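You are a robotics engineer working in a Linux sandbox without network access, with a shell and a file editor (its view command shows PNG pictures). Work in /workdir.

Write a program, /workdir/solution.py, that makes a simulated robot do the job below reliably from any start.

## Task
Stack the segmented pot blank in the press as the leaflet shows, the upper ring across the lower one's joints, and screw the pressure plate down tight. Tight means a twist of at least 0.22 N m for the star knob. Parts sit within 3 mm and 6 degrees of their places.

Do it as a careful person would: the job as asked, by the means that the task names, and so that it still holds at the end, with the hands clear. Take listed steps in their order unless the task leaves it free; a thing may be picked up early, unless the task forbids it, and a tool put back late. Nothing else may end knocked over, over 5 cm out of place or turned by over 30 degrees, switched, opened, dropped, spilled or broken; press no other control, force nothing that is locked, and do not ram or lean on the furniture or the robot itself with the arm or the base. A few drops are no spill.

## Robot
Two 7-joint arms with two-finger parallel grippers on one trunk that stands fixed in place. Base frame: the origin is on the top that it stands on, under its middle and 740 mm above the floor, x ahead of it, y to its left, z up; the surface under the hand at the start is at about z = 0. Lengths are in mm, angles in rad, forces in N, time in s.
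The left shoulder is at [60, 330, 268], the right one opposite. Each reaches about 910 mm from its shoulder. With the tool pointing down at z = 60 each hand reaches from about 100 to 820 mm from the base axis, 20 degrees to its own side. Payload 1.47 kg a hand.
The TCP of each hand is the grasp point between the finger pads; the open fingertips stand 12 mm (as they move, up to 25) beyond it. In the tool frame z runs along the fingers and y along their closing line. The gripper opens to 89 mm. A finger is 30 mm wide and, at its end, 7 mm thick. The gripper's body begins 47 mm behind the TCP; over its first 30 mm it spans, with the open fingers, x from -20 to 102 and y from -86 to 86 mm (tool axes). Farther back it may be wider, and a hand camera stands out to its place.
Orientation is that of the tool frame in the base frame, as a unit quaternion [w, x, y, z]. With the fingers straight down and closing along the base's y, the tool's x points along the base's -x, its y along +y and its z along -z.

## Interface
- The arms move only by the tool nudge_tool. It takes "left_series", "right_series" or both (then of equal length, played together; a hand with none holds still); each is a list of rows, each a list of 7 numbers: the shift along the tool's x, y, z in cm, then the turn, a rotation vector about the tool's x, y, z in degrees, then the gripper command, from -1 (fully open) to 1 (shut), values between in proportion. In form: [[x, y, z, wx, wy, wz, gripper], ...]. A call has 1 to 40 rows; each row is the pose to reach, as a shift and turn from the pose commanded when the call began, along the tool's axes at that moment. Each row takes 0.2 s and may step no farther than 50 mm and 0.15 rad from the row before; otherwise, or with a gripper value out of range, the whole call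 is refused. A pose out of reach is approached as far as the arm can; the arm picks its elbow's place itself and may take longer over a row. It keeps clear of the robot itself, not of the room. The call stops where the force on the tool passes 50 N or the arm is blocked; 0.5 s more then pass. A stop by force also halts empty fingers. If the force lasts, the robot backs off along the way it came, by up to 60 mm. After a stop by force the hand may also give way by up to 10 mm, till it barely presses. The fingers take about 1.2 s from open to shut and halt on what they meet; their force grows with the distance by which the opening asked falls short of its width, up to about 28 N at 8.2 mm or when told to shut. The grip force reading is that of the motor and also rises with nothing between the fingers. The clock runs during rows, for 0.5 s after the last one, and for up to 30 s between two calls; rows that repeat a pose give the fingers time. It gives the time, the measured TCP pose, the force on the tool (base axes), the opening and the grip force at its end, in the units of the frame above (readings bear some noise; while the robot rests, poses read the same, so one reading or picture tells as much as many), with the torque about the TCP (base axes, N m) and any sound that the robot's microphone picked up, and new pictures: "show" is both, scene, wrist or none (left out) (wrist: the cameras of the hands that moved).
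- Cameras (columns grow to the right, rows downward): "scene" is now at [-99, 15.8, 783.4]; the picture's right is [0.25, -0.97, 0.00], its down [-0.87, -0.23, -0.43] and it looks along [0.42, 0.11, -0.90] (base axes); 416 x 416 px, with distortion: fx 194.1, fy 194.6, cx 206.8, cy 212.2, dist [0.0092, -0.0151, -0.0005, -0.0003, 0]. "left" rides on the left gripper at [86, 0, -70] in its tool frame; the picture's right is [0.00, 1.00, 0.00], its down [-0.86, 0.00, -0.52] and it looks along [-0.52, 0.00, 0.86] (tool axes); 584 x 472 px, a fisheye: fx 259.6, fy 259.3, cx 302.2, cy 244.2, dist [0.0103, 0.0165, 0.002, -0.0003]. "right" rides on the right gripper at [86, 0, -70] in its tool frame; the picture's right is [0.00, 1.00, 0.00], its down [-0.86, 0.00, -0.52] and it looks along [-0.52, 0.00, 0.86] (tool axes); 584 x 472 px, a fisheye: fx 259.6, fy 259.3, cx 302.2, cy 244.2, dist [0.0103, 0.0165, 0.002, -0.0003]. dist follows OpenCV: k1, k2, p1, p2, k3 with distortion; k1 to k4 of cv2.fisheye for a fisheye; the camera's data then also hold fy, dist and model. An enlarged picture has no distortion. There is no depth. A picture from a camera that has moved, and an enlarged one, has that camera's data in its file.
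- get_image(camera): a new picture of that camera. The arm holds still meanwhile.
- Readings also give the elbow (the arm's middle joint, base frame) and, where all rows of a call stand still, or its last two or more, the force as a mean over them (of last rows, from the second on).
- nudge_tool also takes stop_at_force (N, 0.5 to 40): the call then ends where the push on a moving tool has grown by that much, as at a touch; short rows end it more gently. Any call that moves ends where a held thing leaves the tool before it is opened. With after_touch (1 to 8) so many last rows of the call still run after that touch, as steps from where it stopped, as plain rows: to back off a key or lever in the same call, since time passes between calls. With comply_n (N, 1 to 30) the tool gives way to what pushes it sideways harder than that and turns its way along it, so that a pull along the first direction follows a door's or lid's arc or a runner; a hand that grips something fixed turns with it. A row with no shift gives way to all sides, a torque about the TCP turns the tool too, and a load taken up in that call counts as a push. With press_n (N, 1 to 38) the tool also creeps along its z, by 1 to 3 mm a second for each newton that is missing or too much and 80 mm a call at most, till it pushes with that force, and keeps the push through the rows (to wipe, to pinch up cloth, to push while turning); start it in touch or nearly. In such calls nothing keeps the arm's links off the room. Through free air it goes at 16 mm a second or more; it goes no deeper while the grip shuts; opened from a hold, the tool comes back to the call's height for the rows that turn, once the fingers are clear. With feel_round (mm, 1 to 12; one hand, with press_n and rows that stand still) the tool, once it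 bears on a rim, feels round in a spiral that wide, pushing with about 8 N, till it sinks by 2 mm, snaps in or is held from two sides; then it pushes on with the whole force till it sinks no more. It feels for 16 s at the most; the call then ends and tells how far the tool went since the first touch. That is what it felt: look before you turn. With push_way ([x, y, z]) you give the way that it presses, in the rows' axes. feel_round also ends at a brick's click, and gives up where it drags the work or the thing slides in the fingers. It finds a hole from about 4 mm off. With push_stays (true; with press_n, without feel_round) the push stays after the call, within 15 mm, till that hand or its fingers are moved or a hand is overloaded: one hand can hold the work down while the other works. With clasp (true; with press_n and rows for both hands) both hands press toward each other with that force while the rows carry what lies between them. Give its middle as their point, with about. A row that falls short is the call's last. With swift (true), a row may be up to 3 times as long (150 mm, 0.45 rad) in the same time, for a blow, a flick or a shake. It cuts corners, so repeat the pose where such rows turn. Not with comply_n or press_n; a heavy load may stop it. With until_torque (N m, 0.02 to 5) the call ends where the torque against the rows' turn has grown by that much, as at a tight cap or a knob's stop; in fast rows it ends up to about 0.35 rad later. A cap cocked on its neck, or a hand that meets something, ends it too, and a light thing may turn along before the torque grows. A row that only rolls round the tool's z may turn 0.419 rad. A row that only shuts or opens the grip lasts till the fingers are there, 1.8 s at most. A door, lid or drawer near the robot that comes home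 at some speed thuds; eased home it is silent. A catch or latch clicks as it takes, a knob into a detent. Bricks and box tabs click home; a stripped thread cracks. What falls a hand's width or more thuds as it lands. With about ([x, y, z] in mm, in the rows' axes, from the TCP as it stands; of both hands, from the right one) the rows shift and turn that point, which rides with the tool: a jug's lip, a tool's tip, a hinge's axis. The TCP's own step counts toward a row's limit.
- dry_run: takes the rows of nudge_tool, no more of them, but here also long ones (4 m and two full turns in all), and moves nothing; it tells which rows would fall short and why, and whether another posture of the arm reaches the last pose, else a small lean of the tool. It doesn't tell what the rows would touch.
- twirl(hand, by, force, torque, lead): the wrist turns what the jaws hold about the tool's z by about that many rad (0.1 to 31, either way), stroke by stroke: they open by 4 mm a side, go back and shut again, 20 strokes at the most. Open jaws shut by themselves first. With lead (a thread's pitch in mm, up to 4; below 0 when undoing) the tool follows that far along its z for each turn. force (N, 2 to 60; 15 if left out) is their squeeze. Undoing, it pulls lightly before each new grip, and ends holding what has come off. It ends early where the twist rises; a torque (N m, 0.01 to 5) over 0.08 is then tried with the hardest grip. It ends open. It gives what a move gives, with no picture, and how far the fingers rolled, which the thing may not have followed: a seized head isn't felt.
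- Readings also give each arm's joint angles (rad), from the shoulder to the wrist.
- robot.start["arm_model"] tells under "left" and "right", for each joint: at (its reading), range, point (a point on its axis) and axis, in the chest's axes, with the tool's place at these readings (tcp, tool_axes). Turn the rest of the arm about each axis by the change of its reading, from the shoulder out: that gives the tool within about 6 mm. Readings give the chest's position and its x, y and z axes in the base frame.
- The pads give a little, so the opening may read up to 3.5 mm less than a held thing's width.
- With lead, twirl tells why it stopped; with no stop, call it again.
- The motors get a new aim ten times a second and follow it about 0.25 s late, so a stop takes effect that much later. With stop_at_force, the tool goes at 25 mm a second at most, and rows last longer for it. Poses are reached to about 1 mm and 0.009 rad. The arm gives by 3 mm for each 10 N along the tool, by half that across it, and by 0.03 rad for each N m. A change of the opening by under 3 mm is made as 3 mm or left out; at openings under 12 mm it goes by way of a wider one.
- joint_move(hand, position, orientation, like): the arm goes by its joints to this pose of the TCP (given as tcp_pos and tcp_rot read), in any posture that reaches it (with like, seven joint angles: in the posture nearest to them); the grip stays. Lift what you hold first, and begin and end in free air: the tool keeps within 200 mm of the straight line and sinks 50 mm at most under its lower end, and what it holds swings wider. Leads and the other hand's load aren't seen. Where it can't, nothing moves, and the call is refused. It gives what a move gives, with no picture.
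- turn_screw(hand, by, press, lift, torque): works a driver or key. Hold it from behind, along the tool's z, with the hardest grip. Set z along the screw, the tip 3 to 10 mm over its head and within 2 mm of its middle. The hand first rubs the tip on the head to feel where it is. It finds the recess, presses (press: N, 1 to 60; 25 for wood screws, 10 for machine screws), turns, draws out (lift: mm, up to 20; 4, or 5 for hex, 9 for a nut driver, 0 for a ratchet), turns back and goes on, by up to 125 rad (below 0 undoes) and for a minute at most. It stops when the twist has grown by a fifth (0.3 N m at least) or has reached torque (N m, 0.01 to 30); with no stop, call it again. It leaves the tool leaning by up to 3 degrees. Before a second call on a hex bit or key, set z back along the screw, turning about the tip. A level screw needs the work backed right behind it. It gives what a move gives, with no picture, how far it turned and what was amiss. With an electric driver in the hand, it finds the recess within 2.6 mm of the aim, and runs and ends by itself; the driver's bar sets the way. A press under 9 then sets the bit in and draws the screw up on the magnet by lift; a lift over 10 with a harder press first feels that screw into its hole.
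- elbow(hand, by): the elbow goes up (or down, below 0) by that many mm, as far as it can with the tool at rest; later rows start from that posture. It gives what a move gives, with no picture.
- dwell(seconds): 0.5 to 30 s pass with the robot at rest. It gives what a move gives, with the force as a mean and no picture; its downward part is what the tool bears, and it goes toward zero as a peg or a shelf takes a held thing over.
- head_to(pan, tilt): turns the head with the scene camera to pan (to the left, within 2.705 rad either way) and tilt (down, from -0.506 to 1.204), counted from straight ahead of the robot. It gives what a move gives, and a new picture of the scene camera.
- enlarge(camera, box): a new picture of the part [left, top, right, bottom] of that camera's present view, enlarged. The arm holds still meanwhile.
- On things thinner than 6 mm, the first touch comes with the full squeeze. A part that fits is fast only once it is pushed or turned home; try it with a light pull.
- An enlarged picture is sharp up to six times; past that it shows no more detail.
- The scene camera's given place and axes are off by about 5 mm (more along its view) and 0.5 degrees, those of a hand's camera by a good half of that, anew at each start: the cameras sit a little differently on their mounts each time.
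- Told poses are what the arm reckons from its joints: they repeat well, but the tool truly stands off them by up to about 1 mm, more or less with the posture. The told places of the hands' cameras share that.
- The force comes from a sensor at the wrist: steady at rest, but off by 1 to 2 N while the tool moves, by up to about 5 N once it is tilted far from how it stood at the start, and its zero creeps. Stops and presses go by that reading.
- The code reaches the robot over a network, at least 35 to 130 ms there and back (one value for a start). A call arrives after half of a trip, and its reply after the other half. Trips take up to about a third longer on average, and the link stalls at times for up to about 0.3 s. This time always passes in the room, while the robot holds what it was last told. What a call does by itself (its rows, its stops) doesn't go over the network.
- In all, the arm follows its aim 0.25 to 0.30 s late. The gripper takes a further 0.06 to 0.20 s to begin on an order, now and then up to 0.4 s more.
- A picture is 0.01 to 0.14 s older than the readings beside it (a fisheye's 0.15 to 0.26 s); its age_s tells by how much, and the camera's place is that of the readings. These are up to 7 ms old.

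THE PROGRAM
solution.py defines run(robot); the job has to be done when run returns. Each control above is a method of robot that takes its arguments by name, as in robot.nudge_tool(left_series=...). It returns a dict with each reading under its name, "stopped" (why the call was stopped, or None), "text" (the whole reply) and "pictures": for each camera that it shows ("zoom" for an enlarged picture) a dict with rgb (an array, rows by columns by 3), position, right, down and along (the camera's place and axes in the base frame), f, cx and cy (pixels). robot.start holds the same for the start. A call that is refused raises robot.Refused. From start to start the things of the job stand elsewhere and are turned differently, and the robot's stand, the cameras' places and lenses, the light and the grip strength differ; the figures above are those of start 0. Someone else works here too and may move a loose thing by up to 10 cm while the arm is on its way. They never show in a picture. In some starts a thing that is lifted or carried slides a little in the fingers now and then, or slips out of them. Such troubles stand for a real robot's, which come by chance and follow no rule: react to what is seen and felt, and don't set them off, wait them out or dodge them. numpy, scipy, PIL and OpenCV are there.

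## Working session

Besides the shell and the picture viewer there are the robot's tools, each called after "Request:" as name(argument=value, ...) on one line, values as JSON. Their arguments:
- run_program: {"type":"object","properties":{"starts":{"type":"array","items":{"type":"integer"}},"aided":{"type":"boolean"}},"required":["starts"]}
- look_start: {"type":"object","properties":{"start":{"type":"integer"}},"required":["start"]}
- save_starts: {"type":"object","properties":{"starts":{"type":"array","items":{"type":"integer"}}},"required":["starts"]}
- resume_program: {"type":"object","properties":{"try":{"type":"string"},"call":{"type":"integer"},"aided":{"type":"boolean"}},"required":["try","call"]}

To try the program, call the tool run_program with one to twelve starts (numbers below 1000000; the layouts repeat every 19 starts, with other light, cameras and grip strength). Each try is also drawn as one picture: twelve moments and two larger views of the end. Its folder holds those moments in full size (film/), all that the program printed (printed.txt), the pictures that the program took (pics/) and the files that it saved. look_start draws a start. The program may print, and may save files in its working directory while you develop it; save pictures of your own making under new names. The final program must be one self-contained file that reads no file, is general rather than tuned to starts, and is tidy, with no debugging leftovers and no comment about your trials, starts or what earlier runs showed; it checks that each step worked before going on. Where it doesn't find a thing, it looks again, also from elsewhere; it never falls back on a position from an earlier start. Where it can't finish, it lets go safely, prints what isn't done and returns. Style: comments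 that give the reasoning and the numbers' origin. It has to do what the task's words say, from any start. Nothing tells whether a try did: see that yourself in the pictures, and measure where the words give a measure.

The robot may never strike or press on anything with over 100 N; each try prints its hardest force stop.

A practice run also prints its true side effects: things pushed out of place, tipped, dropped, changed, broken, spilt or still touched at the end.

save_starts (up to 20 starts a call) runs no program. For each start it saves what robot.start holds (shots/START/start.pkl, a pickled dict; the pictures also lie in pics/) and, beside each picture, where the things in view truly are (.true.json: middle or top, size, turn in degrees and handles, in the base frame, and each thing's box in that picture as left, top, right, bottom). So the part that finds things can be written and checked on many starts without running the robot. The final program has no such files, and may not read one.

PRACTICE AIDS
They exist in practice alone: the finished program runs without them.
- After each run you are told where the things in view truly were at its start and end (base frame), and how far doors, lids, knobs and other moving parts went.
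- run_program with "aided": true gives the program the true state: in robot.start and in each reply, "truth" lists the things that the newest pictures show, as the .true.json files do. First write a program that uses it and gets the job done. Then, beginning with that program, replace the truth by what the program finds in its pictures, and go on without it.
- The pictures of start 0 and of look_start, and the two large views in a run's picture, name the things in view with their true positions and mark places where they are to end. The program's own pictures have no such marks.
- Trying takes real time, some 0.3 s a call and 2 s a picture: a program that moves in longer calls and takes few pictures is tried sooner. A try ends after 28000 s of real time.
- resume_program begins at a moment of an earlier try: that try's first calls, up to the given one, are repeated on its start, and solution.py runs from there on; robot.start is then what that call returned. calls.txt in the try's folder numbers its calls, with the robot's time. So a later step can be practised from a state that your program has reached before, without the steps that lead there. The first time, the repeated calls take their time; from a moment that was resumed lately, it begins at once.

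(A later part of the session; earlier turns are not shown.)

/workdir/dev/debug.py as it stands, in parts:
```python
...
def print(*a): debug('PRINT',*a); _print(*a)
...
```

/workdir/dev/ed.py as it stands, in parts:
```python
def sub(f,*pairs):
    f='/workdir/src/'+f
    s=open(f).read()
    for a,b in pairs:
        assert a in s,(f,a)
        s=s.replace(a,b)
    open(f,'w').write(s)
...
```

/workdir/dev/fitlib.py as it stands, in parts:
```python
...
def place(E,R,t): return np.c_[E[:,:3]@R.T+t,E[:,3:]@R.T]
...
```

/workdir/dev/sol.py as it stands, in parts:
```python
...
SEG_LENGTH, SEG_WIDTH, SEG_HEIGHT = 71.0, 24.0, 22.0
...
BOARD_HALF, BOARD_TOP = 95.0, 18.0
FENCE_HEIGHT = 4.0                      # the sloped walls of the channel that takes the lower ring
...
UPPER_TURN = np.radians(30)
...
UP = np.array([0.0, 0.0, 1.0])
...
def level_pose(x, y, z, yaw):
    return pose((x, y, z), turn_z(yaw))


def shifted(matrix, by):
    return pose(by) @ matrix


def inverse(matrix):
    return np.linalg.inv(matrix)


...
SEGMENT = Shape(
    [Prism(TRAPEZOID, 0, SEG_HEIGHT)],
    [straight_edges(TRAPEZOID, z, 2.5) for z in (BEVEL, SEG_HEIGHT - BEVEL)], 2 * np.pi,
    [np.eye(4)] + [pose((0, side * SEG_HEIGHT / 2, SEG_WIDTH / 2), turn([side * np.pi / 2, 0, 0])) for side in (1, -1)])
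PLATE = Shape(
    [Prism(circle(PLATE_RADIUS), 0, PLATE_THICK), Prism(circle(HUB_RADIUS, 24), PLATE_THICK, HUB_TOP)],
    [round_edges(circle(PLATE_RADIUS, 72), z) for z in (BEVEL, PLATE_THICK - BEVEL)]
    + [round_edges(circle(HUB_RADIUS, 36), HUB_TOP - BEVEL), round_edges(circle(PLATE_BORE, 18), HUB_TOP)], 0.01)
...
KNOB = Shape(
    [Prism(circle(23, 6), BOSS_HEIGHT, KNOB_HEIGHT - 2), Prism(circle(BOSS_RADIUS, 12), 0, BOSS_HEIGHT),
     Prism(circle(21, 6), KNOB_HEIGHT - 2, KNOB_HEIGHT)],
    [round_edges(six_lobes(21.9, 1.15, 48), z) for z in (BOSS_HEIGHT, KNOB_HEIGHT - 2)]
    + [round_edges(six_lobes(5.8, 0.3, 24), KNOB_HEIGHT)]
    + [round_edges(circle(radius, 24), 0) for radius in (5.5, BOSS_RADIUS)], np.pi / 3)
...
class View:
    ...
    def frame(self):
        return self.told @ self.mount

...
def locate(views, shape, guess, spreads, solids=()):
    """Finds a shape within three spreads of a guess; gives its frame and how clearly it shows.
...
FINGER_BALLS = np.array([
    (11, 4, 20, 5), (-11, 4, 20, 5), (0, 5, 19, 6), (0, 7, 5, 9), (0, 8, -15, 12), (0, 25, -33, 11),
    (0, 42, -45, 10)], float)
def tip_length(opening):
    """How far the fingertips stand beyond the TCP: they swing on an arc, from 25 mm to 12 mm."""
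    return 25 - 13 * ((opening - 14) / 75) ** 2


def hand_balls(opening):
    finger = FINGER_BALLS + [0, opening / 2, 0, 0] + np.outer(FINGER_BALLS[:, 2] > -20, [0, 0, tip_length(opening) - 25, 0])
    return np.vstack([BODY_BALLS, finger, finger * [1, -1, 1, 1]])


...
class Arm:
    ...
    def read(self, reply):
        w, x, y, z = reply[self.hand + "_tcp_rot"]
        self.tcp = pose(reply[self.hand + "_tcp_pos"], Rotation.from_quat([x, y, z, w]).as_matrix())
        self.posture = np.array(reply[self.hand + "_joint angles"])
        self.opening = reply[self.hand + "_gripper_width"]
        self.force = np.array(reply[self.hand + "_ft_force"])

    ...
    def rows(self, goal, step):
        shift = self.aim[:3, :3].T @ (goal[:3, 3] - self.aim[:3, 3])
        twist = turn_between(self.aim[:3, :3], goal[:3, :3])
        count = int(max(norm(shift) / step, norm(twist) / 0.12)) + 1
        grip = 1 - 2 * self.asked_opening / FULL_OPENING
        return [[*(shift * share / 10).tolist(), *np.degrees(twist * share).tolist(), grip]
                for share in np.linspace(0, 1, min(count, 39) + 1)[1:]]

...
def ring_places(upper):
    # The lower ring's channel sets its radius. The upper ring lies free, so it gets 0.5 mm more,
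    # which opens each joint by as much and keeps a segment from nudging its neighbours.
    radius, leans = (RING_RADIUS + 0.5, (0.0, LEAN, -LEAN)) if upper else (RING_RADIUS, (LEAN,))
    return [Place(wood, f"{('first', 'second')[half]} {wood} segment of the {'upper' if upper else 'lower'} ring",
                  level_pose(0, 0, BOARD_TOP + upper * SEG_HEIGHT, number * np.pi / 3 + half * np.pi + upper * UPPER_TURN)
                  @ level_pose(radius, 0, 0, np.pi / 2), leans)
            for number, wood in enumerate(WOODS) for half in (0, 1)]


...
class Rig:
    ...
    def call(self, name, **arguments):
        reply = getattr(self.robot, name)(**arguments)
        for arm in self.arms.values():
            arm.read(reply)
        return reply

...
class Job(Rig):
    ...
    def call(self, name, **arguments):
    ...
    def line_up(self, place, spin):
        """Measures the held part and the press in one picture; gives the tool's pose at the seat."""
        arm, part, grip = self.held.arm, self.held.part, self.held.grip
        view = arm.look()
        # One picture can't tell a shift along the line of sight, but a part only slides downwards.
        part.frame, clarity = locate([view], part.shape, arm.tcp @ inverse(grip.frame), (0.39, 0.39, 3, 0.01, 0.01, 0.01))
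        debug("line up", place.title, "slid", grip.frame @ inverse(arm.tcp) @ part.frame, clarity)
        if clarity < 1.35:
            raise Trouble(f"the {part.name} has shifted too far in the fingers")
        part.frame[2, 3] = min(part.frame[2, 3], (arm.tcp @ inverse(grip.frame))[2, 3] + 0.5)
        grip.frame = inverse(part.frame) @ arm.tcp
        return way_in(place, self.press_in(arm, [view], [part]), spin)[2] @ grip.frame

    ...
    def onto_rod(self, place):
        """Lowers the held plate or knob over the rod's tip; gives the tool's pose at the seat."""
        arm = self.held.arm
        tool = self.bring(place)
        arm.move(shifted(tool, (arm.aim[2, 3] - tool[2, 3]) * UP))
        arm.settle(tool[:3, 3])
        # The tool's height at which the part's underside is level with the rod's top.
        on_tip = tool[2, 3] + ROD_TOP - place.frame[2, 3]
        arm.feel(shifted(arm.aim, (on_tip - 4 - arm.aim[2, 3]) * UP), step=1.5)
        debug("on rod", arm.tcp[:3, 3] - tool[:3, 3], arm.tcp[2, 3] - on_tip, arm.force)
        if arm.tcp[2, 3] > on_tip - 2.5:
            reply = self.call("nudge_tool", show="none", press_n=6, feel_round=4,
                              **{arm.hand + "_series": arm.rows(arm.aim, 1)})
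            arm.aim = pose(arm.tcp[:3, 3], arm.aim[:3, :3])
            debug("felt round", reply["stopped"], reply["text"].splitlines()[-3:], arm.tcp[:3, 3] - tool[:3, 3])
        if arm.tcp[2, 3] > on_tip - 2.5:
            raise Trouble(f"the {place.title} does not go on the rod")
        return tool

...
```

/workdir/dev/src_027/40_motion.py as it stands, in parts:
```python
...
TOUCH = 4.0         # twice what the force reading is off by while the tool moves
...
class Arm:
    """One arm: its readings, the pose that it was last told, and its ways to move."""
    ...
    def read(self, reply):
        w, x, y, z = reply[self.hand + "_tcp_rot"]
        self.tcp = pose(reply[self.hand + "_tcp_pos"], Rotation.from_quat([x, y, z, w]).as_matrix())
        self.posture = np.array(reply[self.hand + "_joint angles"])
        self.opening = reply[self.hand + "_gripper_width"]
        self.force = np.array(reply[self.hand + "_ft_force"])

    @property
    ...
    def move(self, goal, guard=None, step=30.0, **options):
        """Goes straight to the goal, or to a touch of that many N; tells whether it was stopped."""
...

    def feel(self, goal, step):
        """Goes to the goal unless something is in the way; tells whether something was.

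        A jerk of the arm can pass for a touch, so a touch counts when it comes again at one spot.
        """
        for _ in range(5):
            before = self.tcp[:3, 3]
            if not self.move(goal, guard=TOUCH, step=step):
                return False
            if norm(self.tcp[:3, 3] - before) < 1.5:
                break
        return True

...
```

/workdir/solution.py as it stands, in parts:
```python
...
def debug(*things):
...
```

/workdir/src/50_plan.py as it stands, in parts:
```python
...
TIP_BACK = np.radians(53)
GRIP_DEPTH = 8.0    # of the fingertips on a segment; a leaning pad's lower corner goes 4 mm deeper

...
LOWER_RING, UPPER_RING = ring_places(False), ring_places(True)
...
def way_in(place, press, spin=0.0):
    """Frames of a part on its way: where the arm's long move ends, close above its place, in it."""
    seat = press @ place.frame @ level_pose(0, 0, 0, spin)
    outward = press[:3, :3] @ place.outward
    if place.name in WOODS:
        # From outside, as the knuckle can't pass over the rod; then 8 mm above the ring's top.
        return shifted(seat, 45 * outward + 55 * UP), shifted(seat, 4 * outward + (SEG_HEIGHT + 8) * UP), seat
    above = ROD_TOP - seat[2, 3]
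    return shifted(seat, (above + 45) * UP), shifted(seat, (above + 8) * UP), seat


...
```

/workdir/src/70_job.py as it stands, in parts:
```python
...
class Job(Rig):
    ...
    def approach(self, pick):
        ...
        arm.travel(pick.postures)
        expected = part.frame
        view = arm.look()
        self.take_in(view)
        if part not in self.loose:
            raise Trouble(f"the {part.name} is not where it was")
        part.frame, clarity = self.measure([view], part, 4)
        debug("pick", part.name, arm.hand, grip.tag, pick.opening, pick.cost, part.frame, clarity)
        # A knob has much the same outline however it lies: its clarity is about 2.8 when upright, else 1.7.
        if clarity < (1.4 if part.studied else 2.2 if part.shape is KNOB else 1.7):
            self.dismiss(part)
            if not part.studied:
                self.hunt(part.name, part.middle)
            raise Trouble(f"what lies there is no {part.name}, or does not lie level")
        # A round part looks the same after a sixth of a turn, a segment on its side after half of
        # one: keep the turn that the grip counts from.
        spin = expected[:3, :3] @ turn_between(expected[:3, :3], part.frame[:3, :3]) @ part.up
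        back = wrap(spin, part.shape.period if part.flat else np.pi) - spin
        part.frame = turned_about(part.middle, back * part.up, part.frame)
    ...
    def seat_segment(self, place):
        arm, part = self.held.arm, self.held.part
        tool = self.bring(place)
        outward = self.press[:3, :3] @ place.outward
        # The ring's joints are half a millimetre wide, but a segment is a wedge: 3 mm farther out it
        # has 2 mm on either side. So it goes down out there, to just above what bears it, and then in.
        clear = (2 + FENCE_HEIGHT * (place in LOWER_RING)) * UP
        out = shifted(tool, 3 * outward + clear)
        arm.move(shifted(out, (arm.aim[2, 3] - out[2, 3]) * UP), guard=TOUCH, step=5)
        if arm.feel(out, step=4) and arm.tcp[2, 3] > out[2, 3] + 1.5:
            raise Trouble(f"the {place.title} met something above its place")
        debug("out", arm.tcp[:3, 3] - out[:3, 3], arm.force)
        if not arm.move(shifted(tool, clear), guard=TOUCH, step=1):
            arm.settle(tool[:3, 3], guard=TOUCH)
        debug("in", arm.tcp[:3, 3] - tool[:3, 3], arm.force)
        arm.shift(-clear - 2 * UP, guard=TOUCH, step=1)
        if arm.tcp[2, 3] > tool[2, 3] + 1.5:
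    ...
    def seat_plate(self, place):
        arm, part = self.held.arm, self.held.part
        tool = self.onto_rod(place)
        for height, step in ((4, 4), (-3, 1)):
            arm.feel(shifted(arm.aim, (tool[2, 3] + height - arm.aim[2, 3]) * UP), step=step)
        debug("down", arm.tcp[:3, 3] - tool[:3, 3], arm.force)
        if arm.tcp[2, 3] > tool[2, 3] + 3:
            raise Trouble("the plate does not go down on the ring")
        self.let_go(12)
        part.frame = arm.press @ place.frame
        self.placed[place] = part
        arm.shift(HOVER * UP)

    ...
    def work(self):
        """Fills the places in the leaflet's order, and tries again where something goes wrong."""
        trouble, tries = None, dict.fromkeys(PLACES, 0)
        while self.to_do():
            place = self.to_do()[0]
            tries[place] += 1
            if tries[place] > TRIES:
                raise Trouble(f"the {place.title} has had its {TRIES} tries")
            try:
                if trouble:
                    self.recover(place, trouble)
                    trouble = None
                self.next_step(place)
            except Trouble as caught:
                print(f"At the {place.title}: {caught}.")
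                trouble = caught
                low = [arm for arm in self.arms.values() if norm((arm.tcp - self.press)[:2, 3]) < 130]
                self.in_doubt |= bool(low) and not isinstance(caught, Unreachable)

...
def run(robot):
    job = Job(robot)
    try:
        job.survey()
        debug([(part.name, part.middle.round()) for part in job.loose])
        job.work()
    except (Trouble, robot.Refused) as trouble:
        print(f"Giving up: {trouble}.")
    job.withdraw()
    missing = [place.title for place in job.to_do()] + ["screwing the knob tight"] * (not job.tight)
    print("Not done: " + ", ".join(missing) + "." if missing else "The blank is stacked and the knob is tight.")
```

```bash
cd /workdir && python - <<'E'
import sys; sys.path.insert(0,'dev')
from ed import *
sub('70_job.py',
("""        # A knob has much the same outline however it lies: its clarity is about 2.8 when upright, else 1.7.
        if clarity < (1.4 if part.studied else 2.2 if part.shape is KNOB else 1.7):
""","""        # A round part has much the same outline however it lies, so it has to show nearly its full clarity.
        if clarity < (1.4 if part.studied else {PLATE: 2.5, KNOB: 2.2, SEGMENT: 1.7}[part.shape]):
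"""),
("""        # The ring's joints are half a millimetre wide, but a segment is a wedge: 3 mm farther out it
        # has 2 mm on either side. So it goes down out there, to just above what bears it, and then in.
        clear = (2 + FENCE_HEIGHT * (place in LOWER_RING)) * UP
        out = shifted(tool, 3 * outward + clear)
""","""        clear = (2 + FENCE_HEIGHT * (place in LOWER_RING)) * UP
        out = shifted(tool, STAND_OFF * outward + clear)
"""),
("""        for height, step in ((4, 4), (-3, 1)):
            arm.feel(shifted(arm.aim, (tool[2, 3] + height - arm.aim[2, 3]) * UP), step=step)
""","""        for height, step in ((4, 4), (-3, 1)):          # the bore rubs on the rod, hence the firmer touch
            arm.feel(shifted(arm.aim, (tool[2, 3] + height - arm.aim[2, 3]) * UP), step=step, guard=2 * TOUCH)
"""),
("""            except Trouble as caught:
                print(f"At the {place.title}: {caught}.")""","""            except (Trouble, self.robot.Refused) as caught:
                print(f"At the {place.title}: {caught}.")"""),
("""    except (Trouble, robot.Refused) as trouble:
        print(f"Giving up: {trouble}.")""","""    except Exception as trouble:        # whatever it is, the hands still have to let go and get clear
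        print(f"Giving up: {trouble}.")"""),
)
sub('40_motion.py',
("def feel(self, goal, step):","def feel(self, goal, step, guard=TOUCH):"),
("if not self.move(goal, guard=TOUCH, step=step):","if not self.move(goal, guard=guard, step=step):"))
sub('50_plan.py',
("""GRIP_DEPTH = 8.0 ""","""# The ring's joints are half a millimetre wide, but a segment is a wedge: this much farther out it has
# 3 mm on either side. So it goes down out there, to just above what bears it, and then moves in.
STAND_OFF = 5.0
GRIP_DEPTH = 8.0 """),
("shifted(seat, 4 * outward + (SEG_HEIGHT + 8) * UP), seat","shifted(seat, STAND_OFF * outward + (SEG_HEIGHT + 8) * UP), seat"))
E
awk 'length>120 {print FILENAME": "FNR": "length}' src/*.py; grep -n 'debug(' src/*.py | wc -l
```

```text
src/30_arm.py: 33: 124
src/50_plan.py: 41: 122
src/70_job.py: 237: 122
24
```

```bash
cd /workdir && python - <<'E'
import sys; sys.path.insert(0,'dev')
from ed import *
sub('30_arm.py',
("""    finger = FINGER_BALLS + [0, opening / 2, 0, 0] + np.outer(FINGER_BALLS[:, 2] > -20, [0, 0, tip_length(opening) - 25, 0])
""","""    finger = FINGER_BALLS + [0, opening / 2, 0, 0]
    finger[finger[:, 2] > -20, 2] += tip_length(opening) - 25       # the pad swings back, the linkage stays
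"""))
sub('50_plan.py',
("""                  level_pose(0, 0, BOARD_TOP + upper * SEG_HEIGHT, number * np.pi / 3 + half * np.pi + upper * UPPER_TURN)
                  @ level_pose(radius, 0, 0, np.pi / 2), leans)
""","""                  level_pose(0, 0, 0, number * np.pi / 3 + half * np.pi + upper * UPPER_TURN)
                  @ level_pose(radius, 0, BOARD_TOP + upper * SEG_HEIGHT, np.pi / 2), leans)
"""))
sub('70_job.py',
("""        part.frame, clarity = locate([view], part.shape, arm.tcp @ inverse(grip.frame), (0.39, 0.39, 3, 0.01, 0.01, 0.01))
""","""        gripped = arm.tcp @ inverse(grip.frame)
        part.frame, clarity = locate([view], part.shape, gripped, (0.39, 0.39, 3, 0.01, 0.01, 0.01))
"""),
("min(part.frame[2, 3], (arm.tcp @ inverse(grip.frame))[2, 3] + 0.5)","min(part.frame[2, 3], gripped[2, 3] + 0.5)"),
("""            reply = self.call("nudge_tool", show="none", press_n=6, feel_round=4,
                              **{arm.hand + "_series": arm.rows(arm.aim, 1)})
""","""            self.call("nudge_tool", show="none", press_n=6, feel_round=4,
                      **{arm.hand + "_series": arm.rows(arm.aim, 1)})
"""),
("""debug("felt round", reply["stopped"], reply["text"].splitlines()[-3:], arm.tcp""","""debug("felt round", arm.tcp"""))
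E
cat > dev/build.sh <<'E'
#!/bin/bash
# build.sh [extra files appended]; with no extras the debug lines are stripped
cd /workdir
python - "$@" <<'PY'
import sys,glob,re
parts=[open(f).read().strip('\n') for f in sorted(glob.glob('src/[0-9]*.py'))]
text='\n\n\n'.join(parts)+'\n'
open('dev/sol.py','w').write(text)
if len(sys.argv)==1:
    text=re.sub(r'(?m)^ *debug\(.*\)\n','',text)
    assert 'debug' not in text
text+=''.join('\n\n'+open(f).read() for f in sys.argv[1:])
compile(text,'solution.py','exec')
open('solution.py','w').write(text)
PY
E
dev/build.sh; wc solution.py; awk 'length>120 {print FNR": "length}' solution.py
python - <<'E'
import ast,re,collections
src=open('/workdir/solution.py').read(); t=ast.parse(src)
names=collections.Counter(n.id for n in ast.walk(t) if isinstance(n,ast.Name) and isinstance(n.ctx,ast.Load))
attrs=collections.Counter(n.attr for n in ast.walk(t) if isinstance(n,ast.Attribute) and isinstance(n.ctx,ast.Load))
for n in ast.walk(t):
    if isinstance(n,(ast.FunctionDef,ast.ClassDef)) and not names[n.name] and not attrs[n.name] and not n.name.startswith('__'): print('unused def',n.name)
    if isinstance(n,(ast.Import,ast.ImportFrom)):
        for a in n.names:
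            if not names[a.asname or a.name]: print('unused import',a.name)
    if isinstance(n,ast.Attribute) and isinstance(n.ctx,ast.Store) and not attrs[n.attr]: print('unused attr',n.attr)
for n in t.body:
    if isinstance(n,ast.Assign):
        for m in ast.walk(n):
            if isinstance(m,ast.Name) and isinstance(m.ctx,ast.Store) and not names[m.id]: print('unused const',m.id)
for f in ast.walk(t):
    if isinstance(f,ast.FunctionDef):
        loads={n.id for n in ast.walk(f) if isinstance(n,ast.Name) and isinstance(n.ctx,ast.Load)}
        for n in ast.walk(f):
            if isinstance(n,ast.Name) and isinstance(n.ctx,ast.Store) and n.id not in loads and n.id!='_': print('unused local',f.name,n.id)
        for a in f.args.args:
            if a.arg not in loads and a.arg!='self': print('unused arg',f.name,a.arg)
E
```

```text
  1969  12599 101735 solution.py
unused def run
unused attr force
```

```bash
cd /workdir && python - <<'E'
import sys; sys.path.insert(0,'dev')
from ed import *
sub('40_motion.py',("""        self.force = np.array(reply[self.hand + "_ft_force"])
""",""))
E
cat >> dev/debug.py <<'E'
_read=Arm.read
def _reading(self,reply):
    _read(self,reply); self.force=np.array(reply[self.hand+"_ft_force"])
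Arm.read=_reading
E
dev/build.sh; cp solution.py dev/final_029.py; rm -rf dev/src_029; cp -r src dev/src_029
```

```text
(no output)
```

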